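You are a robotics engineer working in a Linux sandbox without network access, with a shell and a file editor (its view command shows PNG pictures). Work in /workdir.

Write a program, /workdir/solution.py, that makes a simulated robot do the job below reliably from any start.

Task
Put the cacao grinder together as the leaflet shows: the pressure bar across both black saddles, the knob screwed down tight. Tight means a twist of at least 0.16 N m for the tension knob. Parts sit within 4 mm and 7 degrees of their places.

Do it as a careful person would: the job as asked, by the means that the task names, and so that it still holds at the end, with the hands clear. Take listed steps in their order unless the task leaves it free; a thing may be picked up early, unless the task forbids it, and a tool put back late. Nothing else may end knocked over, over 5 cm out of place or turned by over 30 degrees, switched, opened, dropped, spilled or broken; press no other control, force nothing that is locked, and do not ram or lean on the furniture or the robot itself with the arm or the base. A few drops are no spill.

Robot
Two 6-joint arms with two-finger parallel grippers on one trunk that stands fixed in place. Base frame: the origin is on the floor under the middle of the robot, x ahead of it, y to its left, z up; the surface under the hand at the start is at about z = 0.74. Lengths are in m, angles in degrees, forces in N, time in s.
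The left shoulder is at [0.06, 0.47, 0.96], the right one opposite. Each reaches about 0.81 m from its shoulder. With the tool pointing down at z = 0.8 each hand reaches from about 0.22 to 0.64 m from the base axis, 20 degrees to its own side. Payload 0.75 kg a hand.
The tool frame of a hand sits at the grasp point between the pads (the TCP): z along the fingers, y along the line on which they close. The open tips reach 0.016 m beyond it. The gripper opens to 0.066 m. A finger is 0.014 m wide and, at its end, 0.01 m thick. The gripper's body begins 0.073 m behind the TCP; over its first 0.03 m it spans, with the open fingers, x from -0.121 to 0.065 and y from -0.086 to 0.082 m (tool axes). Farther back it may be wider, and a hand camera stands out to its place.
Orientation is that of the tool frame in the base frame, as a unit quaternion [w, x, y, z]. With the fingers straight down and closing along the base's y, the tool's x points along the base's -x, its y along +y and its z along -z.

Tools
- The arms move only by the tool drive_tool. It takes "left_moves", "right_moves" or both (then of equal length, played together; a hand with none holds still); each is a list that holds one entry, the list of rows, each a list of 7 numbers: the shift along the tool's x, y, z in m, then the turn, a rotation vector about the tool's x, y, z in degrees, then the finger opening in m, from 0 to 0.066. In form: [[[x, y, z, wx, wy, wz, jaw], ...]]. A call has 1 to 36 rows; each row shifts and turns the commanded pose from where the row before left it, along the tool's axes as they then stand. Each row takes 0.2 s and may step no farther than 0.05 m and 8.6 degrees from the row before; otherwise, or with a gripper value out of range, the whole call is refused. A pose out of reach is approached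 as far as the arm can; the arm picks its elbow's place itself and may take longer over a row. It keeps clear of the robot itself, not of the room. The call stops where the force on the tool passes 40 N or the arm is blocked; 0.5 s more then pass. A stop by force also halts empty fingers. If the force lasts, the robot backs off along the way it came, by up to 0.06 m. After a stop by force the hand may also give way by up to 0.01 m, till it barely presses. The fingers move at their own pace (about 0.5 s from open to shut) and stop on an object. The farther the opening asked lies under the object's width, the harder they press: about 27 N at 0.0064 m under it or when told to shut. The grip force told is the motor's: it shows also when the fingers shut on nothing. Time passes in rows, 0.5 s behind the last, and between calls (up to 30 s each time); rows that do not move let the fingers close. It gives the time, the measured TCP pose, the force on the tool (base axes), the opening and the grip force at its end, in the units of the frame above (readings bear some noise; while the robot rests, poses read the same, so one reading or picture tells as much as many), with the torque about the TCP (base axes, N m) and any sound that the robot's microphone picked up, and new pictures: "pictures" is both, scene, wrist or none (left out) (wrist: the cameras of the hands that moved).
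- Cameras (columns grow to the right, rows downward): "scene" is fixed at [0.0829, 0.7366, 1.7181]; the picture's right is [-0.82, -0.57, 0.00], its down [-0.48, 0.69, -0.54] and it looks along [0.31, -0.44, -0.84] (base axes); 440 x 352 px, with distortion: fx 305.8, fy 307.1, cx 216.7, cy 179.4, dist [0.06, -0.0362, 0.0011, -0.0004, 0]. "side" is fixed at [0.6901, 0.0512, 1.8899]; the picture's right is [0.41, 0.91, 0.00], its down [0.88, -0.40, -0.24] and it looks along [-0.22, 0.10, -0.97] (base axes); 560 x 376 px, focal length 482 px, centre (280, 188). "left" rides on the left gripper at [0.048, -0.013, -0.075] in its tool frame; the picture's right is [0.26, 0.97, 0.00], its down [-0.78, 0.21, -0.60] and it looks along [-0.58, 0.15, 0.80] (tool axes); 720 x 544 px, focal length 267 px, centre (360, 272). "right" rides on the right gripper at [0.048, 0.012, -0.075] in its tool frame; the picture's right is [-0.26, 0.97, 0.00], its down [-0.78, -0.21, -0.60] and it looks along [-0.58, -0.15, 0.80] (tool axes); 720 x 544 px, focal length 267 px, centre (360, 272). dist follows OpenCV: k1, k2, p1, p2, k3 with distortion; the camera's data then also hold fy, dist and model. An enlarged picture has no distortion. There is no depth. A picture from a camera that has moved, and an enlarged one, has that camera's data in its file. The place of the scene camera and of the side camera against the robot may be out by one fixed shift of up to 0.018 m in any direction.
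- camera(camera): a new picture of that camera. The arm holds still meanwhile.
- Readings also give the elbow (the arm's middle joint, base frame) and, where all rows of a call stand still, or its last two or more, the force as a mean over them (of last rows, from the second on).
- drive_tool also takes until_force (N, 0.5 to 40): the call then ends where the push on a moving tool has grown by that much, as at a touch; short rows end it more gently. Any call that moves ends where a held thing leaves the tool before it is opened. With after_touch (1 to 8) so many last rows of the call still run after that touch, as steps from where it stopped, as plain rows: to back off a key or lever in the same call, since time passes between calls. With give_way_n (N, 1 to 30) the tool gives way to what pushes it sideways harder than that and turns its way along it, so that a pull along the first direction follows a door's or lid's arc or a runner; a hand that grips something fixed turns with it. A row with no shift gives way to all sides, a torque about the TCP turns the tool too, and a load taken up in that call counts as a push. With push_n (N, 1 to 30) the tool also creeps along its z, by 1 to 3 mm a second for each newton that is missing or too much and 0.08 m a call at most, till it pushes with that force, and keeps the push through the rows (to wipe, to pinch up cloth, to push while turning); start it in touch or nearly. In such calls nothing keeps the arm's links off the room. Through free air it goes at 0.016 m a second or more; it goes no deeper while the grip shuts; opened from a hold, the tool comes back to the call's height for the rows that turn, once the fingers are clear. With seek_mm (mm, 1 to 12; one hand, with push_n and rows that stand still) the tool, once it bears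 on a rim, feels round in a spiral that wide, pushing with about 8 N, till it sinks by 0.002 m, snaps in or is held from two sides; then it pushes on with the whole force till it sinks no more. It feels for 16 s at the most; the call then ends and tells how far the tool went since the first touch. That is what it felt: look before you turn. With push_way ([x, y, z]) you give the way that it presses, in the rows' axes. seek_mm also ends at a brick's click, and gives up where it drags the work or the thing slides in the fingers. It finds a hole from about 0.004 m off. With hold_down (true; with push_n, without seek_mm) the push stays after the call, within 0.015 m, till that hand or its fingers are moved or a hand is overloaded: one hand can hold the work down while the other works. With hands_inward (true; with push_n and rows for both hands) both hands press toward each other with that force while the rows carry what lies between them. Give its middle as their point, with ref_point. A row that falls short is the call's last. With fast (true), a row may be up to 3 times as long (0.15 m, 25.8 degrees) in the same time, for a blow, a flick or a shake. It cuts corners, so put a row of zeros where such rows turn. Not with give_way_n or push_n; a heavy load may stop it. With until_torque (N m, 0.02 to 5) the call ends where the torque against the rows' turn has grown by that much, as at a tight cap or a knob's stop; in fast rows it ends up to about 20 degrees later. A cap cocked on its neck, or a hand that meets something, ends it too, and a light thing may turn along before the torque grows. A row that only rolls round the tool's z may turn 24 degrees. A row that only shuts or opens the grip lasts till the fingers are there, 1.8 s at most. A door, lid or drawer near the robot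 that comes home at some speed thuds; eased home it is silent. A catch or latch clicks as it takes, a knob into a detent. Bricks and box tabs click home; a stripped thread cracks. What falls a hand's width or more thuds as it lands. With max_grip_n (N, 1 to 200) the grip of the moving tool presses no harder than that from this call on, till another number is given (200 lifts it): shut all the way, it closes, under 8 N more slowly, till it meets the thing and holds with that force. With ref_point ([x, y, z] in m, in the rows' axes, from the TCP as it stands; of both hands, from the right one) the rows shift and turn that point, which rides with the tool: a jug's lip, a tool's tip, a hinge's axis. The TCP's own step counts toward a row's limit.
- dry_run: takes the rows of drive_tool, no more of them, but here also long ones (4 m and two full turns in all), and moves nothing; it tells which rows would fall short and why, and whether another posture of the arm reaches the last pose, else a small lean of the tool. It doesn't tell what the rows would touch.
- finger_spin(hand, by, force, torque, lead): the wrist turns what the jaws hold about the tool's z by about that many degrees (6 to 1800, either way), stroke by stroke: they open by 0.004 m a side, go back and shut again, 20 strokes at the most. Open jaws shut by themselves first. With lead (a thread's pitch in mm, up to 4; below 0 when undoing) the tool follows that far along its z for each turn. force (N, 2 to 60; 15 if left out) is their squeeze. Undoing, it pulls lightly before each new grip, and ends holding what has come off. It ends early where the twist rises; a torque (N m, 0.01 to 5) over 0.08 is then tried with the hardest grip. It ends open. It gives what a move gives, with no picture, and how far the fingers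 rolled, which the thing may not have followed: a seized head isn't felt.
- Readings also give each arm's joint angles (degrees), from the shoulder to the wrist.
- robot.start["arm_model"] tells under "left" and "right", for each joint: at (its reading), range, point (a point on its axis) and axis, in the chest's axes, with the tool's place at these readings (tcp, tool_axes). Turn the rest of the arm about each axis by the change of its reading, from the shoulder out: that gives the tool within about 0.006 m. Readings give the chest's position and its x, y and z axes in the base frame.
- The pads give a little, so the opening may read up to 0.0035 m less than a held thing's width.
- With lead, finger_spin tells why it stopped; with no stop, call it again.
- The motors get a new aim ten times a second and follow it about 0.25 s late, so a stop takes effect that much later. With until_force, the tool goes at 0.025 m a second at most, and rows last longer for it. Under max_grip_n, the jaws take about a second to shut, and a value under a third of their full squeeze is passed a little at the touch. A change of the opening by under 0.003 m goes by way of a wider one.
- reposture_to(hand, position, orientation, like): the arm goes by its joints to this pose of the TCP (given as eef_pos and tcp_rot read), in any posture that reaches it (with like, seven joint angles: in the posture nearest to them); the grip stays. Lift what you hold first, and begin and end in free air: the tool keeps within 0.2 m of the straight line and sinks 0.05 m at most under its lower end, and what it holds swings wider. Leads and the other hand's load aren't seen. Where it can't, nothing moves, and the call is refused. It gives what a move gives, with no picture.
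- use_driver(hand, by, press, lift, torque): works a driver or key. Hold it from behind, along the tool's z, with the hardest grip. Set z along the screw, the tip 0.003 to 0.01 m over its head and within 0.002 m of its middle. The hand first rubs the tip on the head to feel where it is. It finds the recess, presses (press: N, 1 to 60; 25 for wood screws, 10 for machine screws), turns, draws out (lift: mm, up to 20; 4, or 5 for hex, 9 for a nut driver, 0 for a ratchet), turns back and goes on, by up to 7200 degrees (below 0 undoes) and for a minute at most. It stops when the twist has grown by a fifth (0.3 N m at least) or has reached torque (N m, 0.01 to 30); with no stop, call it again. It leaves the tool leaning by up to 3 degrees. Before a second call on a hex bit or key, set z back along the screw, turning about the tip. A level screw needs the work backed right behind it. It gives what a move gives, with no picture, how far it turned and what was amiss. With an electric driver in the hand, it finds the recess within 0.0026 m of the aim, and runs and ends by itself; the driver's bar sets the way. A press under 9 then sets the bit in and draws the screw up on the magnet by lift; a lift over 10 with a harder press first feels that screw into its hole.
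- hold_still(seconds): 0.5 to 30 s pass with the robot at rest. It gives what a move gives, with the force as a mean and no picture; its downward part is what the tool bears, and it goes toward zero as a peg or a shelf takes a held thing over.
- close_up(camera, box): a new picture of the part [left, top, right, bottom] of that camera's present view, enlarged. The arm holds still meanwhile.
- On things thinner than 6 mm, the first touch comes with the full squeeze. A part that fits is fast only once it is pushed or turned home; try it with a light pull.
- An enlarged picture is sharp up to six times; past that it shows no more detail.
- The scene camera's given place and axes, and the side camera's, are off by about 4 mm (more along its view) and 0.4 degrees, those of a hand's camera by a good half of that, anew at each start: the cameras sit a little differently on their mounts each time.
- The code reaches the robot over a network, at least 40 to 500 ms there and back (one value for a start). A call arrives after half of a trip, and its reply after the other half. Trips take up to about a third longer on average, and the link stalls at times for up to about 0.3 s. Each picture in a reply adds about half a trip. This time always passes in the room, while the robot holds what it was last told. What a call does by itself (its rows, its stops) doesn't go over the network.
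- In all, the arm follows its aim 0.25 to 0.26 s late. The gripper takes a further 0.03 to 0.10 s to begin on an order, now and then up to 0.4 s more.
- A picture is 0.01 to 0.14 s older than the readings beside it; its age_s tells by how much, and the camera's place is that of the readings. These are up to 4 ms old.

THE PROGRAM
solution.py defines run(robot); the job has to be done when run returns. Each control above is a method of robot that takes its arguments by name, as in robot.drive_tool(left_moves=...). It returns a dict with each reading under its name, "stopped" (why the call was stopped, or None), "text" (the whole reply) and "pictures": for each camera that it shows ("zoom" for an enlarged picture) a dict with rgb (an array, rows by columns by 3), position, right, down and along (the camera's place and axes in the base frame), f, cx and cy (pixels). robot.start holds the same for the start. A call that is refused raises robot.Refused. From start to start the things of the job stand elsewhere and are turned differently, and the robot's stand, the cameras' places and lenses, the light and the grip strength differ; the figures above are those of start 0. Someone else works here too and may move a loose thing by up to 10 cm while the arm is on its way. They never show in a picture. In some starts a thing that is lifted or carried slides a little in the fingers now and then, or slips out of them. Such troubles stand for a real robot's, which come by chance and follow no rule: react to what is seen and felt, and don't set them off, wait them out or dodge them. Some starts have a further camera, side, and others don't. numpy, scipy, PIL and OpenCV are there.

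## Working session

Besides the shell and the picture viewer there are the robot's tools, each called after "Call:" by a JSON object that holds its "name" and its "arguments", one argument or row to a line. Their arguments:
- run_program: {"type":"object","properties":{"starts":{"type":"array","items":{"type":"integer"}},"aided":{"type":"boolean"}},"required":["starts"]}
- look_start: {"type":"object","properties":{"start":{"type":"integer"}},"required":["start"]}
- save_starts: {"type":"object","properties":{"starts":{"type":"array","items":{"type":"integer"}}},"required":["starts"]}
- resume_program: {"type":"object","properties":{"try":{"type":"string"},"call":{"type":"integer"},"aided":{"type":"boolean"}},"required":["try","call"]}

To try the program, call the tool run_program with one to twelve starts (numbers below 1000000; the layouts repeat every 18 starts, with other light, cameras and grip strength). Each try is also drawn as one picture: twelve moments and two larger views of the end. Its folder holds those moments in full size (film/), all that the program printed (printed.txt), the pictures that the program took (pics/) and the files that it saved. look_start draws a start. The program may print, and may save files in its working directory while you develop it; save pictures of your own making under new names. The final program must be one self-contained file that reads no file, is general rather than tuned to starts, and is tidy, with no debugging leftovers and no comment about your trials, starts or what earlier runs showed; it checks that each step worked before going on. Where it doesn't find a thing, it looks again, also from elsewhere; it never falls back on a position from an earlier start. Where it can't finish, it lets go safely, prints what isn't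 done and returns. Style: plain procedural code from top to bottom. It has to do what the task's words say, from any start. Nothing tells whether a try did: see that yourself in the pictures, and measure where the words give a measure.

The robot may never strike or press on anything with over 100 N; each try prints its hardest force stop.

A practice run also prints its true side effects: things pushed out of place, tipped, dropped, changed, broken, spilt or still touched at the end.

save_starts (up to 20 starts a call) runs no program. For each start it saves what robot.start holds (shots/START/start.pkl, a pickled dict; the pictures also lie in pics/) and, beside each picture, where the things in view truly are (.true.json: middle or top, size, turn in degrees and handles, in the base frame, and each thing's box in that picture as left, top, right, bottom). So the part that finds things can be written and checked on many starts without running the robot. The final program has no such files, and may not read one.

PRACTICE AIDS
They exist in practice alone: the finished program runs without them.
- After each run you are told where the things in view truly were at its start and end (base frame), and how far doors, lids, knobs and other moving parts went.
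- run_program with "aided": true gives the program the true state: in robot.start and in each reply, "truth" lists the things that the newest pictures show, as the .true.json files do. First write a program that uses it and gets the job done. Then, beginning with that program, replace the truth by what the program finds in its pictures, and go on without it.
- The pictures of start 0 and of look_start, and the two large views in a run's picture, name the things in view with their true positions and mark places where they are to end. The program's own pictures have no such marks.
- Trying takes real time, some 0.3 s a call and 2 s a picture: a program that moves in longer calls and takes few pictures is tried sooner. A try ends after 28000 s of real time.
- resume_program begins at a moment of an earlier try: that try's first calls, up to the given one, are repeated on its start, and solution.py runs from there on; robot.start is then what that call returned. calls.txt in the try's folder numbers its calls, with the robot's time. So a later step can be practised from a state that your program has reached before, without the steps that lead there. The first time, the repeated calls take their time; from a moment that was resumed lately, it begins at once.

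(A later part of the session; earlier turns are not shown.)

```bash
cd /workdir; cat src/p3_fit.py src/p4_arm.py
```

```text
# ---------------------------------------------------------------- fitting shapes to pictures
# A view holds a picture and its camera's pose. A scene is a list of (shape, pose).

def make_view(picture, pose=None):
    if pose is None:
        pose = frame(np.stack([picture["right"], picture["down"], picture["along"]], 1), picture["position"])
        pose[:3, :3] = Rotation.from_matrix(pose[:3, :3]).as_matrix()
    return {"rgb": picture["rgb"], "pose": pose, "f": picture["f"], "blurred": {},
            "centre": np.array([picture["cx"], picture["cy"]]) - 0.5}


def project(view, points):
    local = carry(inv(view["pose"]), points)
    return local[..., :2] / np.maximum(local[..., 2:], 1e-3) * view["f"] + view["centre"]


def pixel_rays(view, pixels):
    flat = (np.asarray(pixels, float) - view["centre"]) / view["f"]
    return np.concatenate([flat, np.ones(flat.shape[:-1] + (1,))], -1) @ view["pose"][:3, :3].T


def in_picture(view, pixels, margin=3):
    height, width = view["rgb"].shape[:2]
    return ((pixels >= margin) & (pixels < [width - margin, height - margin])).all(-1)


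def blurred(view, sigma):
    """The logarithm of the picture, so that an edge counts the same in light and shade."""
    if sigma not in view["blurred"]:
        view["blurred"][sigma] = cv2.GaussianBlur(np.log(view["rgb"].astype(np.float32) + 14), (0, 0), sigma)
    return view["blurred"][sigma]


def sample(image, pixels):
    pixels = pixels.astype(np.float32)
    return cv2.remap(image, pixels[..., 0], pixels[..., 1], cv2.INTER_LINEAR, borderMode=cv2.BORDER_REPLICATE)


def seen_edges(view, scene, blockers=(), most=400):
    """The scene's edge samples that the view shows: points, tangents, outward ways, and which are outlines."""
    eye, rows = view["pose"][:3, 3], []
    for shape, T in scene:
        edges = shape["edges"]
        sight = unit(carry(inv(T), eye) - edges[:, :3])
        front1, front2 = (sight * edges[:, 6:9]).sum(1) > 0, (sight * edges[:, 9:12]).sum(1) > 0
        keep = (front1 != front2) | (front1 & front2 & (edges[:, 13] == 0))
        keep &= in_picture(view, project(view, carry(T, edges[:, :3])), 5)
        edges, sight, outline = edges[keep], sight[keep], (front1 != front2)[keep]
        n1, n2, bevel = edges[:, 6:9], edges[:, 9:12], edges[:, 12:13]
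        across = np.cross(edges[:, 3:6], sight)
        weight = norm(across, axis=1) * edges[:, 14]
        across = unit(across) * np.sign((across * (n1 + n2)).sum(1))[:, None]
        outward = np.where(outline[:, None], across, unit(n1 + n2))
        points = edges[:, :3] + bevel * (outward - (n1 + n2) / (1 + (n1 * n2).sum(1))[:, None])
        rows.append(np.column_stack([carry(T, points), edges[:, 3:6] @ T[:3, :3].T, outward @ T[:3, :3].T, outline,
                                     weight / norm(carry(T, points) - eye, axis=1) * shape.get("weight", 1),
                                     carry(T, edges[:, :3] + 0.3 * MM * unit(n1 + n2))]))
    rows = np.vstack(rows)
    for limit, things in ((3 * most, list(scene) + list(blockers)), (most, ())):
        if len(rows) > limit:
            total = np.cumsum(rows[:, 10])
            rows = rows[np.unique(np.searchsorted(total, (np.arange(limit) + 0.5) / limit * total[-1]))]
            rows[:, 10] = 1
        for shape, T in things:
            rows = rows[first_hit(shape, T, eye, rows[:, 11:] - eye) > 1]
    return rows[:, :3], rows[:, 3:6], rows[:, 6:9], rows[:, 9] > 0


def image_normals(view, points, tangents):
    pixels = project(view, points)
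    along = unit(project(view, points + 1e-4 * tangents) - pixels)
    return pixels, np.stack([-along[:, 1], along[:, 0]], 1)


def find_edges(view, pixels, normals, reach):
    """The three clearest edges within reach pixels of each point along its normal: offsets and strengths.

    An edge counts only if one of its sides is smooth, which rules out the speckles of stone."""
    stride = 1 if reach < 12 else 2 if reach < 30 else 4
    image = blurred(view, 0.8 * stride)
    steps = np.arange(-int(reach / stride) - 9, int(reach / stride) + 10) * stride
    line = pixels[:, None] + steps[:, None] * normals[:, None]
    along = np.stack([normals[:, 1], -normals[:, 0]], 1)[:, None] * (1.5 + stride)
    strips = np.stack([sample(image, line + k * along) for k in (-1, 0, 1)])
    slopes = strips[:, :, 2:] - strips[:, :, :-2]
    mean = slopes.mean(0)
    strength = np.sqrt((mean ** 2).mean(2)) - 0.7 * np.sqrt(((slopes - mean) ** 2).mean((0, 3)))
    unrest = cv2.blur(np.sqrt((slopes ** 2).mean((0, 3))), (5, 1))
    left, mid, right = strength[:, 7:-9], strength[:, 8:-8], strength[:, 9:-7]
    peak = np.maximum(mid - 0.9 * np.minimum(unrest[:, 2:-14], unrest[:, 14:-2]), 0)
    peak *= (mid >= left) & (mid > right) & in_picture(view, line[:, 9:-9], 1)
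    offsets = steps[9:-9] + stride * np.clip(0.5 * (left - right) / np.minimum(left - 2 * mid + right, -1e-9), -1, 1)
    best = np.argsort(-peak, 1)[:, :3]
    peak = np.take_along_axis(peak, best, 1)
    return np.take_along_axis(offsets, best, 1), peak ** 2 / (peak ** 2 + 0.055 ** 2)


def nudge(step, pivot):
    """The motion for a small step (shift, then rotation vector in radians) about the pivot."""
    R = rot(*np.degrees(step[3:]))
    return frame(R, pivot + step[:3] - R @ pivot)


def spread(shifts, turns, axes=np.eye(3)):
    """The information matrix of a pose that is known to so many mm and degrees along the given axes."""
    info = np.zeros((6, 6))
    info[:3, :3] = axes @ np.diag(np.broadcast_to(np.array(shifts) * MM, 3) ** -2.0) @ axes.T
    info[3:, 3:] = axes @ np.diag(np.broadcast_to(np.radians(turns), 3) ** -2.0) @ axes.T
    return info


def edge_slopes(view, points, normals, pivot):
    """How each point moves along its image normal with a small step of the scene about the pivot."""
    R, eye = view["pose"][:3, :3], view["pose"][:3, 3]
    local = (points - eye) @ R
    pull = np.column_stack([normals, -(normals * local[:, :2]).sum(1) / local[:, 2]]) * (view["f"] / local[:, 2:]) @ R.T
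    return np.hstack([pull, np.cross(points - pivot, pull)])


def fit(views, scene, prior, reach, blockers=(), start=None, pivot=None, most=400):
    """Moves the scene as one body until its edges lie on the pictures' edges.

    reach is how far off (m) an edge may be at first. Gives the motion, the share of edges found and the
    information matrix of the result about the pivot."""
    motion = np.eye(4) if start is None else start
    pivot = carry(scene[0][1], scene[0][0]["middle"]) if pivot is None else pivot
    pixel = min(norm(pivot - view["pose"][:3, 3]) / view["f"] for view in views)
    reach, share, info = max(reach / pixel, 4.0), 0.0, prior
    while True:
        found = []
        for view in views:
            placed = [(shape, motion @ T) for shape, T in scene]
            points, tangents, _, _ = seen_edges(view, placed, list(blockers) + view.get("blockers", []), most)
            if len(points) >= 8:
                pixels, normals = image_normals(view, points, tangents)
                offsets, strengths = find_edges(view, pixels, normals, reach)
                targets = (pixels * normals).sum(1)[:, None] + offsets
                found.append((view, carry(inv(motion), points), normals, targets, strengths))
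        if not found:
            return motion, 0.0, prior
        for width in np.maximum(reach * np.array([0.5, 0.4, 0.3, 0.22, 0.16]), 0.9):
            centre = carry(motion, pivot)
            info = prior.copy()
            pull = -prior @ np.r_[centre - pivot, np.radians(rotvec(motion))]
            support = []
            for view, points, normals, targets, strengths in found:
                points = carry(motion, points)
                miss = targets - (project(view, points) * normals).sum(1)[:, None]
                weights = strengths * np.exp(-0.5 * (miss / width) ** 2)
                weights *= 0.12 / width ** 2 / (weights.sum(1, keepdims=True) + 0.3)
                slopes = edge_slopes(view, points, normals, centre)
                info += slopes.T @ (slopes * weights.sum(1, keepdims=True))
                pull += slopes.T @ (weights * miss).sum(1)
                support.append((strengths * np.exp(-0.5 * (miss / max(1.3, 0.25 * MM / pixel)) ** 2)).max(1))
            motion = nudge(np.linalg.solve(info, pull), centre) @ motion
            share = np.concatenate(support).mean()
        if reach <= 4:
            return motion, share, info
        reach = max(reach * 0.42, 4.0)


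def edge_maps(view, scale):
    """For eight directions, how clearly the shrunken picture has an edge across that direction."""
    if ("maps", scale) not in view["blurred"]:
        small = cv2.resize(blurred(view, 0.8), None, fx=1 / scale, fy=1 / scale, interpolation=cv2.INTER_AREA)
        gx, gy = cv2.Sobel(small, -1, 1, 0) / 4, cv2.Sobel(small, -1, 0, 1) / 4
        xx, xy, yy = (cv2.GaussianBlur(product.mean(2), (0, 0), 0.8) for product in (gx * gx, gx * gy, gy * gy))
        total, angles = xx + yy, np.arange(8) * np.pi / 4
        maps = [((xx - yy) * np.cos(a) + 2 * xy * np.sin(a)) / (total + 0.08 ** 2) for a in angles]
        view["blurred"]["maps", scale] = np.maximum(np.array(maps, np.float32), 0) ** 2
    return view["blurred"]["maps", scale]


def slide_search(view, scene, reach, blockers=(), count=1):
    """Slides the scene's edges over the picture by up to reach (m). Gives the best (score, motion) pairs."""
    points, tangents, _, _ = seen_edges(view, scene, list(blockers) + view.get("blockers", []), 250)
    if len(points) < 8:
        return []
    pixels, normals = image_normals(view, points, tangents)
    middle = points.mean(0)
    depth = carry(inv(view["pose"]), middle)[2]
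    scale = int(np.clip(np.ptp(pixels, axis=0).max() / 70, 1, 6))
    span = int(min(reach / depth * view["f"] / scale + 1, 60))
    maps = np.pad(edge_maps(view, scale), ((0, 0), (span, span + 2), (span, span + 2)), constant_values=0.1)
    cells = np.clip(np.round((pixels + 0.5) / scale - 0.5), 0, np.array(maps.shape[:0:-1]) - 2 * span - 1).astype(int)
    ways = np.round(np.arctan2(normals[:, 1], normals[:, 0]) / (np.pi / 8)).astype(int) % 8
    score = sum(maps[w, y:y + 2 * span + 1, x:x + 2 * span + 1] for w, (x, y) in zip(ways, cells)) / len(cells)
    ys, xs = np.nonzero(score >= cv2.dilate(score, np.ones((5, 5))))
    results = []
    for i in np.argsort(-score[ys, xs])[:count]:
        slide = np.array([xs[i] - span, ys[i] - span, 0]) * scale * depth / view["f"]
        results.append((score[ys[i], xs[i]], frame(p=view["pose"][:3, :3] @ slide)))
    return results


# ---------------------------------------------------------------- the arms
# An arm's "errors" are what its readings don't tell: six joint offsets, six gives under gravity, and the shift and
# turn of its foot and of its camera's mount. "eye" is the camera's nominal pose in the tool frame.

SHOULDER = np.array([0.06, 0.47, 0.96])
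UPPER_ARM, FOREARM, HAND = np.array([0.05958, 0.0, 0.30005]), 0.3, 0.19977
LOWEST = np.array([-170, -100, 24, -170, 10, -172])
HIGHEST = np.array([170, 67, 172, 170, 119, 172])
FRICTION, FRICTION_GROWTH = np.array([0.25, 0.7, 0.45, 0.25, 0.28, 0.36]), np.array([0, 0.06, 0, 0, 0, 0])
SAG, SCATTER = np.array([0, 0.18, 0.1, 0.5, 0.3, 0]), np.array([0.04, 0.1, 0.12, 0.1, 0.12, 0.1])
MASS_CENTRES = np.array([(0.02, 0, 0.2, 1), (0.1, 0, 0, 1), (0.25, 0, 0, 1), (0.045, 0, 0, 1), (-0.012, 0, -0.11, 1),
                         (0, 0, 0.02, 1)])
DOWN = np.diag([-1.0, 1.0, -1.0])
OPEN = 0.066
USUAL_ERRORS = np.r_[np.zeros(6), 0, -0.01, 0.1, 0.3, 0, -0.2, np.zeros(12)]
ERROR_SPREADS = np.r_[1, 1, 1, 3, 2, 2, 0.01, 0.06, 0.1, 0.3, 0.3, 0.3, [5 * MM] * 3, 0.007, 0.007, 0.001,
                      [0.4 * MM] * 3, [0.006] * 3]


def chain(side, q):
    """The frames of the six joints, each turning about its own z, y, y, x, y, x; the tool's frame comes last."""
    steps = (frame(rot(z=-side * q[0]), SHOULDER * [1, side, 1]), turn(y=q[1]), frame(rot(y=q[2] - 90), UPPER_ARM),
             turn(x=-side * q[3]), frame(rot(y=q[4]), (FOREARM, 0, 0)), turn(x=-side * q[5]),
             frame(rot(y=90), (HAND, 0, 0)))
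    return list(itertools.accumulate(steps, np.matmul))


def joint_axes(side, frames):
    return np.array([T[:3, k] * (1 if k == 1 else -side) for T, k in zip(frames, (2, 1, 1, 0, 1, 0))])


def jacobian(side, q, point):
    """How the point (m) and the tool's turn (degrees) change with each degree of each joint."""
    frames = chain(side, q)[:6]
    axes = joint_axes(side, frames)
    return np.hstack([np.radians(np.cross(axes, point - np.array(frames)[:, :3, 3])), axes]).T


def gravity_torque(arm, q):
    frames = np.array(chain(arm["side"], q))
    links, masses = np.array([1, 2, 3, 4, 6, 6]), np.array([0.8, 0.32, 0.41, 0.12, 0.62, arm["load"]])
    centres = np.einsum("mij,mj->mi", frames[links, :3], MASS_CENTRES)
    levers = centres[:, None] - frames[:6, :3, 3]
    axes = joint_axes(arm["side"], frames)
    return -9.81 * masses @ ((axes[:, 0] * levers[..., 1] - axes[:, 1] * levers[..., 0]) * (np.arange(6) <= links[:, None]))


def foot(arm):
    return nudge(arm["errors"][12:18], SHOULDER * [1, arm["side"], 1])


def tool_pose(arm, q=None, torque=None):
    """Where the tool truly is at these readings."""
    q = arm["q"] if q is None else q
    torque = gravity_torque(arm, q) if torque is None else torque
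    return foot(arm) @ chain(arm["side"], q + arm["errors"][:6] + arm["errors"][6:12] * torque)[-1]


def camera_mount(arm):
    return arm["eye"] @ nudge(arm["errors"][18:], np.zeros(3))


def solve(side, poses):
    """The true joint angles, elbow up, for each tool pose; not a number where it is out of reach."""
    R = poses[..., :3, :3]
    x, y, z = np.moveaxis(poses[..., :3, 3] - HAND * R[..., 2] - SHOULDER * [1, side, 1], -1, 0)
    heading, out, upper = np.arctan2(y, x), np.hypot(x, y), norm(UPPER_ARM)
    cosine = (upper ** 2 + out ** 2 + z ** 2 - FOREARM ** 2) / (2 * upper * np.hypot(out, z))
    rise = np.arctan2(z, out) + np.arccos(np.where(np.abs(cosine) < 1, cosine, np.nan))
    dip = -np.arctan2(z - upper * np.sin(rise), out - upper * np.cos(rise))
    along = np.stack([np.cos(heading) * np.cos(dip), np.sin(heading) * np.cos(dip), -np.sin(dip)], -1)
    across = np.stack([-np.sin(heading), np.cos(heading), 0 * heading], -1)
    M = np.stack([along, across, np.cross(along, across)], -2) @ R
    shoulder = np.arctan2(UPPER_ARM[2], UPPER_ARM[0]) - rise
    return np.degrees(np.stack([-side * heading, shoulder, dip + np.pi / 2 - shoulder,
                                -side * np.arctan2(M[..., 1, 2], -M[..., 2, 2]), np.arccos(M[..., 0, 2].clip(-1, 1)),
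                                -side * np.arctan2(M[..., 0, 1], -M[..., 0, 0])], -1))


def within_limits(q):
    bracket_at_forearm = (np.abs(q[..., 5]) > 120) & (q[..., 4] > 104)
    return ((q > LOWEST) & (q < HIGHEST)).all(-1) & ~bracket_at_forearm


def rough_joints(arm, poses):
    """The readings for each tool pose, leaving out the give."""
    return solve(arm["side"], inv(foot(arm)) @ poses) - arm["errors"][:6]


def joints_for(arm, T):
    """The readings at which the tool truly is at T, or None."""
    q = rough_joints(arm, T)
    return None if np.isnan(q).any() else q - arm["errors"][6:12] * gravity_torque(arm, q)


def read_pose(arm, reply):
    w, x, y, z = reply[arm["hand"] + "_tcp_rot"]
    return frame(Rotation.from_quat([x, y, z, w]).as_matrix(), reply[arm["hand"] + "_eef_pos"])


def take_readings(arm, reply):
    """Keeps the opening and the joint angles, sharpened by the pose reading."""
    q = np.delete(np.array(reply[arm["hand"] + "_joint angles"], float), 2)
    read, reckoned = read_pose(arm, reply), chain(arm["side"], q)[-1]
    miss = np.r_[read[:3, 3] - reckoned[:3, 3], rotvec(read @ inv(reckoned))]
    weight = np.repeat([1 / (0.1 * MM), 1 / 0.04], 3)
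    slopes = np.vstack([jacobian(arm["side"], q, read[:3, 3]) * weight[:, None], np.eye(6) / 0.035])
    arm["q"] = q + np.linalg.lstsq(slopes, np.r_[miss * weight, np.zeros(6)], rcond=None)[0]
    arm["opening"] = reply[arm["hand"] + "_gripper_width"]


def make_arm(robot, hand):
    arm = {"robot": robot, "hand": hand, "side": 1 if hand == "left" else -1, "errors": USUAL_ERRORS, "load": 0.0,
           "jaw": OPEN, "held": None, "way": np.zeros(6)}
    take_readings(arm, robot.start)
    arm["eye"] = inv(read_pose(arm, robot.start)) @ make_view(robot.start["pictures"][hand])["pose"]
    arm["aim"], arm["goal"], arm["command"] = arm["q"], arm["q"], read_pose(arm, robot.start)
    return arm


def send(arm, aims, pace=1.0, rest=0, **options):
    """Runs the motors' aim through these joint angles. Tells whether it got through without a stop."""
    poses, last = [], arm["aim"]
    for aim in aims:
        count = 1
        while True:
            steps = [chain(arm["side"], q)[-1] for q in np.linspace(last, aim, count + 1)]
            longest = max(max(np.array(gap(a, b)) / [0.045, 8.0]) for a, b in zip(steps, steps[1:])) / pace
            if longest <= 1:
                break
            count = max(count + 1, int(count * longest))
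        poses, last = poses + steps[1:], aim
    poses += [poses[-1] if poses else arm["command"]] * rest
    moves = [inv(a) @ b for a, b in zip([arm["command"]] + poses, poses)]
    rows = [[float(x) for x in (*move[:3, 3], *rotvec(move), arm["jaw"])] for move in moves]
    arm["aim"], arm["command"] = last, poses[-1]
    for first in range(0, len(rows), 36):
        arm["reply"] = arm["robot"].drive_tool(**{arm["hand"] + "_moves": [rows[first:first + 36]]}, **options)
        take_readings(arm, arm["reply"])
        if arm["reply"]["stopped"]:
            arm["aim"], arm["goal"], arm["command"] = arm["q"], arm["q"], read_pose(arm, arm["reply"])
            return False
    return True


def sync(arm, q):
    """Goes to these joint angles by an absolute order, after which the robot's commanded pose is known exactly."""
    T = chain(arm["side"], q + lead(arm, q, 0))[-1]
    x, y, z, w = Rotation.from_matrix(T[:3, :3]).as_quat().tolist()
    arm["reply"] = arm["robot"].reposture_to(hand=arm["hand"], position=T[:3, 3].tolist(), orientation=[w, x, y, z],
                                             like=np.insert(q, 2, 0).tolist())
    take_readings(arm, arm["reply"])
    arm["aim"], arm["command"], arm["way"] = q + lead(arm, q, 0), T, np.zeros(6)


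def lead(arm, q, way):
    """How far the motors' aim must lie from q for each joint to get there, moving this way (0: at rest)."""
    torque = gravity_torque(arm, q)
    return way * (FRICTION + FRICTION_GROWTH * np.abs(torque)) - SAG * torque


def follow(arm, path, pace=1.0, **options):
    """Moves the joints through these readings, leading each by its friction."""
    aims, last = [], arm["q"]
    for q in path:
        arm["way"] = np.where(np.abs(q - last) > 0.05, np.sign(q - last), 0)
        aims.append(q + lead(arm, q, arm["way"]))
        last = q
    arm["goal"] = last
    return send(arm, aims, pace, **options)


def settle(arm, T, point, within=0.5 * MM, height=1.5 * MM, tries=6):
    """Corrects by the readings until this point of the tool is where T puts it. Gives the distance left."""
    tolerance = np.array([within, within, height, 1.0, 1.0, 0.7]) * 0.5
    for attempt in range(tries + 1):
        now = tool_pose(arm)
        miss = np.r_[carry(T, point) - carry(now, point), rotvec(T @ inv(now))]
        if attempt == tries or norm(miss / tolerance) < 2.2:
            return norm(miss[:2])
        slopes = jacobian(arm["side"], arm["q"], carry(now, point)) / tolerance[:, None]
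        best = None
        for used in itertools.product((0, 1), repeat=6):
            step = np.linalg.solve((slopes * used).T @ (slopes * used) + np.eye(6), (slopes * used).T @ (miss / tolerance))
            turning_back = np.sign(step) != arm["way"]
            scatter = used * SCATTER * (1 + 0.7 * turning_back)
            cost = norm(miss / tolerance - slopes @ step) ** 2 + norm(slopes * scatter) ** 2
            if any(used) and (best is None or cost < best[0]):
                best = cost, step
        step = best[1]
        way = np.sign(step.round(6))
        fresh = arm["q"] + step + lead(arm, arm["q"], way * 0.9)
        aim = np.where((way == arm["way"]) & (way != 0), arm["aim"] + step, fresh)
        arm["way"], arm["goal"] = way, arm["q"] + step
        if not send(arm, np.linspace(arm["aim"], aim, 3)[1:]):
            return np.inf
```

```bash
cd /workdir; cat src/p5_calib.py src/p6_find.py; cat dev/common.py dev/f7.py dev/f8.py dev/load.py solution.py
```

```text
# ---------------------------------------------------------------- looking, and calibrating the arms by what they see
# A thing is a dict with its name, shape and pose. A sighting is a thing's pose in a view's camera frame.

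TABLE, BOARD_TOP = 0.740, 0.754


@functools.cache
def fingers(opening, grown):
    return model(*finger(1, opening, grown), *finger(-1, opening, grown))


def place_view(view):
    """Sets the pose of a hand camera's view from its arm's calibration."""
    view["tool"] = tool_pose(view["arm"], view["q"], view["torque"])
    view["pose"] = view["tool"] @ camera_mount(view["arm"])
    view["blockers"] = [(fingers(round(view["opening"] / MM), 1.0), view["tool"])]
    return view


def hand_view(arm, picture):
    return place_view({**make_view(picture), "arm": arm, "q": arm["q"], "opening": arm["opening"],
                       "torque": gravity_torque(arm, arm["q"])})


def find_fingers(arm, views):
    """Corrects the camera's place in the hand by where the dark fingers stand in these pictures of one zoom."""
    shape = fingers(round(views[0]["opening"] / MM, 1), 0.0)
    tips = {**shape, "edges": shape["edges"][shape["edges"][:, 2] > -0.03]}
    bright = {**views[0], "rgb": np.sort([view["rgb"] for view in views], axis=0)[-2], "pose": arm["eye"],
              "blockers": [], "blurred": {}}
    start = slide_search(bright, [(tips, np.eye(4))], 6 * MM)[0][1]
    motion, share, _ = fit([bright], [(tips, np.eye(4))], spread(4, 0.1), 3 * MM, start=start, pivot=np.zeros(3))
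    if share > 0.5:
        arm["eye"] = shift(*-motion[:3, 3]) @ arm["eye"]


def middle(thing):
    return carry(thing["pose"], thing["shape"]["middle"])


def placed(things):
    return [(thing["shape"], thing["pose"]) for thing in things]


def both_axes(R):
    return np.kron(np.eye(2), R[:3, :3])


def leverage(T, point):
    """How a small step of the frame T, along its own axes, shifts and turns a point that rides with it."""
    slopes = both_axes(T)
    slopes[:3, 3:] = np.cross(T[:3, :3].T, point - T[:3, 3]).T
    return slopes


def sighting(view, thing, others, reach):
    """Finds the thing in the view, up to reach (m) from where it is expected; None if it doesn't show well."""
    scene, blockers = placed([thing]), placed(other for other in others if other is not thing)
    if len(seen_edges(view, scene, blockers + view["blockers"], 100)[0]) < 40:
        return None
    prior, starts = spread(2 * reach / MM, 0.6 + 0.08 * reach / MM), [np.eye(4)]
    if reach > 8 * MM:
        turns = [nudge(np.r_[0, 0, 0, 0, 0, angle], middle(thing)) for angle in np.array([-1.5, 0, 1.5]) * reach]
        starts = [slide @ T for T in turns
                  for _, slide in slide_search(view, [(thing["shape"], T @ thing["pose"])], reach, blockers)]
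    motion, share, info = max((fit([view], scene, prior, min(reach, 12 * MM), blockers, start, most=250)
                               for start in starts), key=lambda result: result[1], default=(None, 0, None))
    if share < 0.45:
        return None
    axes = both_axes(view["pose"])
    blur = inv(info - prior + spread(300, 60)) + inv(spread(0.25, 0.08))
    return {"view": view, "thing": thing, "seen": inv(view["pose"]) @ motion @ thing["pose"], "share": share,
            "weight": np.linalg.cholesky(axes.T @ inv(blur) @ axes).T}


def calibrate(arms, things, sightings):
    """Adjusts the arms' errors and the poses of the things, which stand upright on the board, to fit the sightings."""
    cuts = np.cumsum([0] + [24] * len(arms) + [6] * len(things))
    columns = {id(owner): np.arange(a, b) for owner, a, b in zip(arms + things, cuts, cuts[1:])}
    radians = np.repeat([1, np.pi / 180], 3)[:, None]
    for softness in (30, 30, 15, 8, 5, 3, 3, 3):
        info, pull = np.zeros((cuts[-1], cuts[-1])), np.zeros(cuts[-1])
        for arm in arms:
            own = columns[id(arm)]
            info[own, own] = ERROR_SPREADS ** -2
            pull[own] = info[own, own] * (USUAL_ERRORS - arm["errors"])
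        for thing in things:
            own, T = columns[id(thing)], thing["pose"]
            info[own, own] = np.diag(spread((300, 300, 0.5), (0.1, 0.1, 30)))
            pull[own] = info[own, own] * np.r_[0, 0, BOARD_TOP - T[2, 3], np.cross(T[:3, 2], UP)]
        for seen in sightings:
            view, thing = place_view(seen["view"]), seen["thing"]
            arm, T = view["arm"], view["pose"] @ seen["seen"]
            centre = carry(T, thing["shape"]["middle"])
            joints = jacobian(arm["side"], view["q"] + arm["errors"][:6], centre) * radians
            stand, mount = leverage(frame(p=SHOULDER * [1, arm["side"], 1]), centre), leverage(view["pose"], centre)
            slopes = np.zeros((6, cuts[-1]))
            slopes[:, columns[id(arm)]] = np.hstack([joints, joints * view["torque"], stand, mount])
            slopes[:, columns[id(thing)]] = -np.eye(6)
            weight = seen["weight"] @ both_axes(view["pose"]).T
            miss = weight @ np.r_[middle(thing) - centre, np.radians(rotvec(thing["pose"] @ inv(T)))]
            seen["miss"] = norm(miss)
            trust = 1 / (1 + (seen["miss"] / softness) ** 2)
            info += trust * (weight @ slopes).T @ weight @ slopes
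            pull += trust * (weight @ slopes).T @ miss
        step = np.linalg.solve(info, pull)
        for arm in arms:
            arm["errors"] = arm["errors"] + step[columns[id(arm)]]
        for thing in things:
            thing["pose"] = nudge(step[columns[id(thing)]], middle(thing)) @ thing["pose"]
    return inv(info)


# ---------------------------------------------------------------- finding the things

CELL = 3 * MM
GRID = np.stack(np.meshgrid(np.arange(0.2, 0.85, CELL), np.arange(-0.5, 0.95, CELL), indexing="ij"), -1)
TONES = np.float32([[1 / 3, -0.5, 1], [1 / 3, 1, 0], [1 / 3, -0.5, -1]])
# The ways in which each kind of thing can lie: its tilt (a rotation vector), and after how many degrees about
# the vertical it looks the same again.
RESTS = {
    "ring": [((0, 0, 0), 1), ((40, 0, 0), 360)],
    "seat": [((0, 0, 0), 1), ((40, 0, 0), 360)],
    "spring": [((0, 0, 0), 1), ((90, 0, 0), 180)],
    "knob": [((0, 0, 0), 72), ((180, 0, 0), 72), ((60, 0, 0), 360)],
    "runner": [((0, 90, 0), 180), ((25, 0, 0), 360)],
    "saddle": [((0, 0, 0), 180), ((180, 0, 0), 180), ((90, 0, 0), 360), ((0, 18, 0), 360)],
    "scraper": [((85, 0, 0), 360), ((0, 0, 0), 180), ((180, 0, 0), 180), ((0, 88, 0), 360), ((97, 0, 0), 360)],
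    "bar": [((0, 0, 0), 180), ((90, 0, 0), 180)],
    "cradle": [((0, 0, 0), 180)], "drum": [((0, 0, 0), 1)], "base": [((0, 0, 0), 90)],
    "holder": [((0, 0, 0), 180)], "rest": [((0, 0, 0), 180)],
}


def make_thing(name, pose):
    return {"name": name, "shape": SHAPES[name], "pose": pose}


def named(things, *names):
    return [thing for thing in things if thing["name"] in names]


def forget_pictures(views, keep=6):
    """Frees the working copies of the pictures when they pile up."""
    if sum(bool(view["blurred"]) for view in views) > keep:
        for view in views:
            view["blurred"].clear()


def surface_at(board, points):
    local = carry(inv(board["pose"]), points)
    return np.where((np.abs(local[..., :2]) < board["shape"]["corners"].max(0)[:2]).all(-1), BOARD_TOP, TABLE)


def resting(shape, R, spot, surface):
    """The pose in which the shape, turned by R, lies on the surface with its middle over the spot."""
    centre = R @ shape["middle"]
    return frame(R, (spot[0] - centre[0], spot[1] - centre[1], surface - (shape["corners"] @ R[2]).min()))


def upright(T, height):
    return frame(swing(T[:3, 2], UP) @ T[:3, :3], (*T[:2, 3], height))


def shows(view, points, things=()):
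    """Which points lie in the picture with nothing known in front of them."""
    flat, eye = points.reshape(-1, 3), view["pose"][:3, 3]
    good = in_picture(view, project(view, flat)) & ((flat - eye) @ view["pose"][:3, 2] > 0.02)
    for shape, T in view["blockers"] + placed(things):
        good[good] = first_hit(shape, T, eye, flat[good] - eye) > 1
    return good.reshape(points.shape[:-1])


def tones(view, pixels):
    """Brightness, greenness and warmth at these pixels; the table has (0, 0, 0) and the board a greenness of 1."""
    return (sample(blurred(view, 0.8), pixels) @ TONES - view["arm"]["grey"]) / view["arm"]["vivid"]


def from_above(view, height, things=()):
    """The picture's tones laid out at this height, and where they are valid."""
    points = np.dstack([GRID, np.broadcast_to(height, GRID.shape[:2])])
    sight = view["pose"][:3, 3] - points
    valid = (unit(sight)[..., 2] > 0.5) & (norm(sight, axis=-1) < 0.6)
    valid[valid] = shows(view, points[valid], things)
    return tones(view, project(view, points)), cv2.erode(np.uint8(valid), np.ones((3, 3))) > 0


def smooth(image, sigma):
    return cv2.GaussianBlur(np.float32(image), (0, 0), sigma / CELL)


def mean_from_above(views, height, things=()):
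    """The views' average tones from above, and how many views went into it."""
    total, count = 0, 0
    for view in views:
        image, valid = from_above(view, height, things)
        total, count = total + image * valid[..., None], count + valid
    return total / np.maximum(count, 1)[..., None], count


def balance_colours(arm, views):
    """Keeps how the two big surfaces, the grey table and the green board, look to this arm's camera."""
    arm["grey"], arm["vivid"] = 0, 1
    seen = np.vstack([image[valid & (GRID[..., 0] > 0.3)] for image, valid in (from_above(view, TABLE) for view in views)])
    green = seen[:, 1] > np.mean(np.percentile(seen[:, 1], [25, 92]))
    arm["grey"] = np.median(seen[~green], axis=0)
    arm["vivid"] = np.r_[1, [np.median(seen[green, 1]) - arm["grey"][1]] * 2]


def rough_spots(views):
    """Where the base, the drum and the cradle about are, told by their colours."""
    image, count = mean_from_above(views, BOARD_TOP + 0.05)
    light, green, warm = np.moveaxis(image, -1, 0)
    near = smooth(green > 0.5, 0.08) > 0.15
    ways = np.radians(np.arange(0, 360, 15))
    around = [np.roll(smooth(light, 0.006), (round(0.088 / CELL * np.cos(a)), round(0.088 / CELL * np.sin(a))), (0, 1))
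              for a in ways]
    spots = {}
    for name, score in (("cradle", smooth(-warm, 0.03)), ("base", np.percentile(around, 25, axis=0) - smooth(light, 0.025)),
                        ("drum", smooth(np.minimum(-light, 0.5) - 0.5 * np.abs(green), 0.04))):
        free = near & (GRID[..., 0] > 0.36) & (count > 0)
        for spot in spots.values():
            free &= norm(GRID - spot, axis=-1) > 0.15
        spots[name] = GRID[free][score[free].argmax()]
    return spots


def find_board(views, things):
    image, count = mean_from_above(views, BOARD_TOP, things)
    green = cv2.morphologyEx(np.uint8(image[..., 1] > 0.5), cv2.MORPH_OPEN, np.ones((4, 4)))
    for thing in things:
        green |= norm(GRID - thing["pose"][:2, 3], axis=-1) < 0.04
    _, labels, stats, _ = cv2.connectedComponentsWithStats(cv2.morphologyEx(green, cv2.MORPH_CLOSE, np.ones((15, 15))))
    (x, y), sides, angle = cv2.minAreaRect(np.float32(GRID[labels == 1 + stats[1:, 4].argmax()]))
    board = make_thing("board", frame(rot(z=angle + 90 * (sides[0] < sides[1])), (x, y, BOARD_TOP)))
    board["pose"] = fit(views, placed([board]), spread((20, 20, 0.01), (0.001, 0.001, 3)), 0.012, placed(things))[0] @ board["pose"]
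    return board


def map_big_things(arms, wide, sharp):
    """Finds the base, the drum, the cradle and the board, and calibrates the arms on them."""
    things = []
    for name, spot in rough_spots(wide).items():
        poses = [frame(rot(z=yaw), (*spot, BOARD_TOP)) for yaw in np.arange(0, RESTS[name][0][1], 10)]
        views = clear_views(wide, np.r_[spot, BOARD_TOP + 0.05], 0.07, [], 4)
        things.append(make_thing(name, max(poses, key=lambda T: sum(
            score for view in views for score, _ in slide_search(view, [(SHAPES[name], T)], 0.07)))))
    for reach, views in ((0.07, wide), (0.03, wide), (0.008, wide), (0.006, sharp), (0.003, sharp)):
        if len(things) == 3 and views is sharp:
            things.append(find_board(wide, things))
        sightings = []
        for view in views:
            sightings += filter(None, (sighting(view, thing, things, reach) for thing in things))
            view["blurred"].clear()
        calibrate(arms, things, sightings)
        for view in wide + sharp:
            place_view(view)
    for thing in things:
        thing["pose"] = upright(thing["pose"], BOARD_TOP)
    return things, sightings


def stand_out(views, board, things):
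    """How clearly each place on the table differs from the bare surface in all the views that show it."""
    height = surface_at(board, np.dstack([GRID, GRID[..., 0]]))
    total, count = 0.3 * np.log(0.1), 0.3
    for view in views:
        image, valid = from_above(view, height + 2 * MM, things + [board])
        for surface in (height == TABLE, height == BOARD_TOP):
            usual = np.median(image[surface & valid], axis=0) if (surface & valid).sum() > 300 else None
            valid &= ~surface | (usual is not None)
            image[surface] -= 0 if usual is None else usual
        bare = valid * np.exp(-norm(image / [0.6, 0.4, 0.6], axis=-1) ** 2)
        image -= smooth(image * bare[..., None], 0.025) / (smooth(bare, 0.025)[..., None] + 0.02)
        fine = image[..., 0] - smooth(image[..., 0], 0.004)
        odd = np.hypot(norm(image / [1.2, 1.2, 2.5], axis=-1), np.sqrt(smooth(fine ** 2 * valid, 0.003)) / 0.3)
        total, count = total + valid * np.log(np.minimum(odd, 1) + 0.05), count + valid
    return np.exp(total / count), height


def clear_views(views, point, radius, things, count):
    """The sharpest views, from different places, in which the surroundings of the point are not hidden."""
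    around = point + radius * np.array([(0, 0, 0), (1, 0, 0), (-1, 0, 0), (0, 1, 0), (0, -1, 0), (0, 0, 0.7)])
    worth = []
    for view in views:
        sight = view["pose"][:3, 3] - point
        sharpness = min(view["f"] / norm(sight), 5000) ** 0.5
        worth.append(shows(view, around, things).mean() ** 2 * sharpness * np.clip(unit(sight)[2] + 0.2, 0, 1))
    chosen = []
    for i in np.argsort(worth)[::-1]:
        if worth[i] > 0.3 * max(worth) and all(gap(views[i]["pose"], other["pose"])[0] > 0.02 for other in chosen):
            chosen.append(views[i])
    return chosen[:count]


def look_of(thing, views, others):
    """The middle tones of what the views show where the thing should be, and the spread of their brightness."""
    found = [np.zeros((1, 3))]
    for view in views:
        outline, eye = project(view, carry(thing["pose"], thing["shape"]["corners"])), view["pose"][:3, 3]
        pixels = np.stack(np.meshgrid(*np.linspace(outline.min(0), outline.max(0), 24).T), -1).reshape(-1, 2)
        rays = pixel_rays(view, pixels)
        depth = first_hit(thing["shape"], thing["pose"], eye, rays)
        on = np.flatnonzero(depth < 9)
< truncated lines 307-310 >
... - np.median(found[:, 0])))]


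def lying_prior(shape):
    """What is known of a pose from its lying on the table, where it may lean on something."""
    return spread((10, 10, 4), (6, 6, 20))


def identify(name, spot, reach, views, board, others):
    """The pose in which a thing of this kind near the spot best fits the views, and its share of edges found."""
    shape, blockers, guesses = SHAPES[name], placed(others), []
    views = clear_views(views, spot + UP * 0.01, 0.6 * shape["reach"], others, 3)
    if not views:
        return 0.0, None
    eye = views[0]["pose"][:3, 3]
    for tilt, period in RESTS[name]:
        for yaw in np.arange(0, period, 15 if shape["reach"] < 0.05 else 10):
            R = rot(z=yaw) @ rot(*tilt)
            T = resting(shape, R, spot, spot[2])
            for score, slide in slide_search(views[0], [(shape, T)], reach, blockers, 2):
                sight = carry(slide @ T, shape["middle"]) - eye
                for surface in (BOARD_TOP, TABLE):
                    height = carry(T, shape["middle"])[2] + surface - spot[2]
                    at = eye + sight * (height - eye[2]) / sight[2]
                    if surface in surface_at(board, at + 0.012 * np.array([(1, 1, 0), (-1, -1, 0), (1, -1, 0), (-1, 1, 0)])):
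                        guesses.append((score, resting(shape, R, at, surface)))
    guesses = [(score + sum(found[0] for view in views[1:] for found in slide_search(view, [(shape, T)], 4 * MM, blockers)), T)
               for score, T in sorted(guesses, key=lambda guess: -guess[0])[:16]]
    results = [(0.0, None)]
    for _, T in sorted(guesses, key=lambda guess: -guess[0])[:4]:
        motion, share, _ = fit(views, [(shape, T)], lying_prior(shape), 6 * MM, blockers, most=150)
        results.append((share, motion @ T))
    return max(results, key=lambda result: result[0])


# Lowest and highest brightness, greenness and warmth of each kind of loose thing, and how many there are.
LOOKS = {
    "holder": ((-0.5, -0.4, 2), (0.6, 0.9, 4.4), 1), "rest": ((-0.5, -0.4, 2), (0.6, 0.9, 4.4), 1),
    "scraper": ((-1.2, -3, 3.5), (0.5, -0.9, 10), 2), "seat": ((-1.2, 1.1, 3.5), (0.6, 3.5, 11), 2),
    "bar": ((-0.1, -0.6, -1.4), (1.5, 0.5, 0.9), 1), "ring": ((0.1, -0.5, -1.2), (1.5, 0.6, 1), 1),
    "knob": ((-2, -0.5, -1.2), (-0.25, 0.4, 0.5), 1), "saddle": ((-2, -0.5, -1.2), (-0.2, 0.4, 0.5), 2),
    "runner": ((-1, -0.4, -0.7), (0.15, 0.35, 0.7), 2), "spring": ((-0.9, -0.3, -0.7), (0.3, 0.6, 0.7), 1),
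}


def find_leaflet(odd, board):
    """The leaflet as an obstacle: the biggest patch behind the board, leaning away from the robot."""
    far = board["pose"][0, 3] + board["shape"]["corners"][:, 1].max()
    patch = np.uint8((odd > 0.15) & (GRID[..., 0] > far + 0.02))
    patch = cv2.morphologyEx(cv2.morphologyEx(patch, cv2.MORPH_CLOSE, np.ones((3, 3))), cv2.MORPH_OPEN, np.ones((13, 13)))
    count, labels, stats, _ = cv2.connectedComponentsWithStats(patch)
    if count < 2:
        return []
    outline = cv2.convexHull(np.float32(GRID[labels == 1 + stats[1:, 4].argmax()]))[:, 0]
    corners = [(x + lean, y, TABLE + height) for x, y in outline for lean, height in ((0, 0), (0.075, 0.27))]
    return [{"name": "leaflet", "shape": model(hull(np.array(corners) / MM)), "pose": np.eye(4)}]


def promising_spots(odd, height, board, things):
    """The middles of the patches that stand out, clearest first, apart from what is known."""
    odd = smooth(cv2.morphologyEx(np.float32(odd), cv2.MORPH_OPEN, np.ones((3, 3))), 0.006)
    front = board["pose"][0, 3] - board["shape"]["corners"][:, 1].max()
    peaks = (odd >= cv2.dilate(odd, np.ones((7, 7)))) & (odd > 0.16) & (GRID[..., 0] > front - 0.015)
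    spots = np.column_stack([GRID[peaks], height[peaks]])[np.argsort(-odd[peaks])]
    return [spot for spot in spots if not covered(spot, things)]


def covered(spot, things, margin=4 * MM):
    return any(cv2.pointPolygonTest(cv2.convexHull(np.float32(carry(T, shape["corners"])[:, :2])),
                                    spot[:2].tolist(), True) > -margin for shape, T in placed(things))


def coloured_like(name, spot, views, things):
    """Whether some of what shows around the spot has this kind's colour."""
    patch = spot + 3 * MM * np.array([[(x, y, 1) for x in range(-3, 4) for y in range(-3, 4)]])
    seen = [tones(view, project(view, patch))[0] for view in clear_views(views, spot + UP * 0.005, 0.01, things, 3)]
    low, high = np.array(LOOKS[name][0]) - 0.15, np.array(LOOKS[name][1]) + 0.15
    return bool(seen) and ((np.vstack(seen) > low) & (np.vstack(seen) < high)).all(1).mean() > 0.08


def try_kind(name, spot, views, board, things):
    """The thing of this kind that lies at the spot, if one fits there in shape and colour; else None."""
    share, T = identify(name, spot, 0.006 + SHAPES[name]["reach"], views, board, things)
    if share < (0.25 if name == "runner" else 0.38):
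        return None
    thing = {**make_thing(name, T), "share": share}
    look = look_of(thing, clear_views(views, middle(thing), 0.6 * thing["shape"]["reach"], things, 3), things)
    if name == "runner" and look[3] < 0.12 or not (LOOKS[name][0] < look[:3]).all() or not (look[:3] < LOOKS[name][1]).all():
        return None
    return thing if covered(spot, [thing], 0.012) else None


def missing(things):
    return [name for name, (_, _, count) in LOOKS.items() if len(named(things, name)) < count]


def find_parts(wide, views, things):
    """Adds the missing things that the views show to the list. Where two kinds fit one place, the better fit wins."""
    board = named(things, "board")[0]
    for kinds in (("holder", "rest", "scraper", "seat", "bar", "ring", "knob", "saddle", "runner"), LOOKS):
        others = [thing for thing in things if thing is not board]
        odd, height = stand_out(wide, board, others)
        if not named(things, "leaflet"):
            things += find_leaflet(odd, board)
            others = [thing for thing in things if thing is not board]
        found = []
        for spot in promising_spots(odd, height, board, others)[:40]:
            for name in missing(things):
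                if name in kinds and not covered(spot, [thing for thing in named(found, name) if thing["share"] > 0.6]) \
                        and coloured_like(name, spot, views, others):
                    found += filter(None, [try_kind(name, spot, views, board, others)])
            forget_pictures(views)
        for thing in sorted(found, key=lambda thing: -thing["share"] - 0.25 * (thing["name"] == "runner")):
            if thing["name"] in missing(things) and not any(overlap(thing, other) for other in things if other is not board):
                things.append(thing)


def overlap(thing, other):
    """Whether the two take up the same room, by a good part of the smaller one."""
    small, big = sorted((thing, other), key=lambda one: one["shape"]["reach"])
    points = carry(inv(big["pose"]) @ small["pose"], (small["shape"]["corners"] + small["shape"]["middle"]) / 2)
    planes = ConvexHull(big["shape"]["corners"]).equations
    return ((points @ planes[:, :3].T + planes[:, 3]).max(1) < 0).mean() > 0.3


def face_front(base, views, things):
    """Turns the base's frame so that the side with the red button is its front."""
    patch = MM * np.array([(x, -101, z) for x in range(30, 62, 3) for z in range(20, 60, 3)])
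    redness = []
    for T in (base["pose"] @ turn(z=yaw) for yaw in (0, 90, 180, 270)):
        points = carry(T, patch)
        seen = [tones(view, project(view, points)[None])[0, shows(view, points, things)] for view in views]
        redness.append((sum(((found[:, 2] > 2.5) & (found[:, 1] < -0.6)).sum() for found in seen), T))
    base["pose"] = max(redness, key=lambda pair: pair[0])[1]
import sys,glob,pickle,json,time,os
os.environ.setdefault('OPENBLAS_NUM_THREADS','1')
sys.path.insert(0,'/workdir/dev')
from mont import montage
def _load(g,upto='p9'):
    for f in sorted(glob.glob('/workdir/src/p*.py')):
        if os.path.basename(f)<upto: exec(compile(open(f).read(),f,'exec'),g)
_load(globals())
np.set_printoptions(precision=3,suppress=True,linewidth=200)
def draw(view,scene,blockers=(),im=None,col=(255,0,255),most=1500,r=1):
    im=view['rgb'].copy() if im is None else im
    P,t,o,ol=seen_edges(view,scene,list(blockers)+view.get('blockers',[]),most)
    for u,k in zip(project(view,P),ol): cv2.circle(im,(int(u[0]*16),int(u[1]*16)),int(r*12),col if k else (0,255,255),-1,cv2.LINE_AA,4)
    return im
def survey(s):
    f=sorted(glob.glob(f'/workdir/runs/*_start{s}/survey.pkl'))[0]
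    V,E,T=pickle.load(open(f,'rb'))
    arms={h:{'hand':h,'side':1 if h=='left' else -1,'errors':USUAL_ERRORS.copy(),'eye':E[h],'load':0.0} for h in E}
    views=[]
    for i,(h,q,o,p) in enumerate(V):
        sv=lambda p:solve(arms[h]['side'],make_view(p)['pose']@inv(E[h]))
        arms[h]['q']=q+sv(p)-sv(V[i-i%3][3]); arms[h]['opening']=o; views.append(hand_view(arms[h],p))
    for a in arms.values():
        own=[v for v in views[::3] if v['arm'] is a]; find_fingers(a,own)
        for v in views: place_view(v)
        balance_colours(a,own)
    return arms,views
sys.path.insert(0,'/workdir')
def truth(s):
    T={}
    for f in glob.glob(f'/workdir/shots/{s%18}/pics/*.true.json'):
        for t in json.load(open(f))['things']: T[(t['name'],tuple(t['centre']))]=t
    return sorted(T.values(),key=lambda t:t['name'])
def big_truth(s):
    T={t['name'].split()[-1]:t for t in truth(s)}
    return [{'name':n,'shape':SHAPES[n],'pose':frame(rot(z=T[n]['yaw']),(*T[n]['centre'][:2],0.754))} for n in('base','drum','cradle')]

def calibrated(s):
    arms,views=survey(s); E,P=pickle.load(open(f'/workdir/dev/cal/{s}.pkl','rb')); things=big_truth(s)+[make_thing('board',None)]
    for h in arms: arms[h]['errors']=E[h]
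    for t,T in zip(things,P): t['pose']=T
    for v in views: place_view(v)
    return arms,views,things

def small_truth(s,things):
    T0=big_truth(s); A=np.array([t['pose'][:2,3] for t in T0]); B=np.array([t['pose'][:2,3] for t in things[:3]])
    a,b=A-A.mean(0),B-B.mean(0); th=np.degrees(np.arctan2((a[:,0]*b[:,1]-a[:,1]*b[:,0]).sum(),(a*b).sum())); R=rot(z=th)
    M=frame(R,np.r_[B.mean(0),0]-R@np.r_[A.mean(0),0])
    return [(t['name'].split()[-1],carry(M,t['centre']),t) for t in truth(s) if t['name'].split()[-1] in('ring','seat','spring','knob','runner','saddle','scraper','bar','holder','rest')]
from common import *
for s in map(int,sys.argv[1:]):
    t0=time.time(); arms,views=survey(s); wide=views[::3]; sharp=[v for i,v in enumerate(views) if i%3]
    things,S=map_big_things(list(arms.values()),wide,sharp); things=[things[k] for k in(1,2,0,3)]; t1=time.time()
    pickle.dump(({h:a['errors'] for h,a in arms.items()},[t['pose'] for t in things]),open(f'cal/{s}.pkl','wb'))
    print(s,len(S),np.percentile([x['miss'] for x in S],[50,90]).round(1),round(t1-t0),[(round(norm(t['pose'][:2,3]-u['pose'][:2,3])*1000),round((rotvec(t['pose']@inv(u['pose']))[2]+45)%90-45,1)) for t,u in zip(things,big_truth(s))][::2],[sum(x['thing'] is t for x in S) for t in things])
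from common import *
for s in map(int,sys.argv[1:]):
    arms,views,things=calibrated(s); t0=time.time(); wide=views[::3]; TR=small_truth(s,things)
    face_front(things[0],wide,things); dy=rotvec(things[0]['pose']@inv(big_truth(s)[0]['pose']))[2]
    find_parts(wide,views,things); L=[]
    for n,c,t in TR:
        d=min([norm(middle(x)-c) for x in named(things,n)],default=9)*1000
        if d>6: L.append(f'{n}@{(c*1000).round()[:2]} {d:.0f}')
    for x in things[4:]:
        if x['name'] not in('leaflet','holder','rest') and min([norm(middle(x)-c) for n,c,t in TR if n==x['name']],default=9)>0.012: L.append(f"FALSE {x['name']}@{(middle(x)*1000).round()} {x['share']:.2f}")
    print(s,round(dy),round(time.time()-t0),missing(things),'' if named(things,'leaflet') else 'noleaf',*L)
    pickle.dump([(x['name'],x['pose'],x['shape'] if x['name']=='leaflet' else None) for x in things],open(f'cal/things{s}.pkl','wb'))
import glob,os
def load(g,upto='p9z'):
    for f in sorted(glob.glob('/workdir/src/p*.py')):
        if os.path.basename(f)<upto: exec(compile(open(f).read(),f,'exec'),g)
import sys,pickle,os; sys.path.insert(0,'/workdir/dev')
from load import load; load(globals())
def down(p,yaw=0,pitch=0,spin=0): return frame(rot(z=yaw)@rot(y=-pitch)@DOWN@rot(z=spin),p)
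SURVEY={'left':[((.33,.62,1.05),0,0,0),((.55,.62,1.04),0,5,0),((.55,.30,1.05),-20,10,-20),((.33,.28,1.06),0,-5,0),((.33,.0,1.05),-60,15,-60),((.40,.10,1.05),10,20,-20),((.5,.08,1.05),-40,28,-40),((.62,.14,1.05),-30,45,-150),((.45,.35,1.05),-70,25,80),((.68,.42,1.04),-5,35,160)],
 'right':[((.33,-.3,1.05),0,0,0),((.33,-.02,1.05),55,12,55),((.4,-.05,1.05),10,25,20),((.52,-.08,1.05),40,28,40),((.55,-.32,1.04),15,5,15),((.64,-.2,1.05),25,40,150),((.42,-.1,1.05),80,25,-60)]}
def run(robot):
    A={h:make_arm(robot,h) for h in('left','right')}; V=[]; LOG=[]
    def log(a,tag): LOG.append((tag,a['hand'],a['aim'].copy(),a['goal'].copy(),a['q'].copy(),a['way'].copy(),gravity_torque(a,a['q']),a['reply']['t']))
    def park(a): follow(a,[solve(a['side'],down((.3,.47*a['side'],1.1)))]); log(a,'park')
    for a in A.values(): sync(a,solve(a['side'],down((.3,.47*a['side'],1.1))))
    for h in('left','right'):
        a=A[h]
        for p in SURVEY[h]:
            follow(a,[solve(a['side'],down(*p))],pictures='wrist'); log(a,'survey')
            V.append((h,a['q'].copy(),a['opening'],a['reply']['pictures'][h]))
            for box in([20,0,380,272],[340,0,700,272]): V.append((h,a['q'].copy(),a['opening'],robot.close_up(camera=h,box=box)['pictures']['zoom']))
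        park(a)
    pickle.dump((V,{h:A[h]['eye'] for h in A},robot.start['truth']),open('survey.pkl','wb'))
    a=A['left']; rng=np.random.default_rng(int(a['q'][0]*1000)%1000)
    real=robot.drive_tool; n=[0]
    def counted(**k): n[0]+=1; return real(**k)
    a['robot']=type('R',(),{'drive_tool':staticmethod(counted)})
    out=open('settle.txt','w')
    for k in range(10):
        q=np.array([25,0,(75,55,42,33,27)[k%5],0,0,0.])+rng.normal(size=6)*[5,0,1,10,0,30]; q[1]=(82-q[2])*0.62+5+rng.normal()*1.5; q[4]=180-q[1]-q[2]-rng.uniform(15,35)
        if k%2: follow(a,[q+[0,-2,-4,0,0,0]])
        follow(a,[q]); log(a,'far')
        for it in range(2): send(a,[],rest=3); log(a,'rest')
        T=shift(*rng.normal(size=2)*0.003,-0.02)@tool_pose(a,q); g=joints_for(a,T)
        if g is None: continue
        follow(a,[g],pace=0.2); log(a,'near'); pt=np.array([0,0,0.02]); e0=(carry(tool_pose(a),pt)-carry(T,pt))*1000; n[0]=0
        e=settle(a,T,pt); log(a,'settled'); P=tool_pose(a); c=n[0]
        way=np.array([0,1,0,0,0,0]); q1=a['q']+[0,0.6,0,0,0,0]; follow(a,[a['q']+[0,0.3,0,0,0,0],q1]); log(a,'dip')
        print(round(q[2]),e0.round(1),c,((carry(P,pt)-carry(T,pt))*1000).round(1),round(gap(P,T)[1],1),'dip',((carry(tool_pose(a),pt)-carry(tool_pose(a,q1),pt))*1000).round(1),round(P[2,3],3),file=out)
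    pickle.dump(LOG,open('log.pkl','wb'))
```

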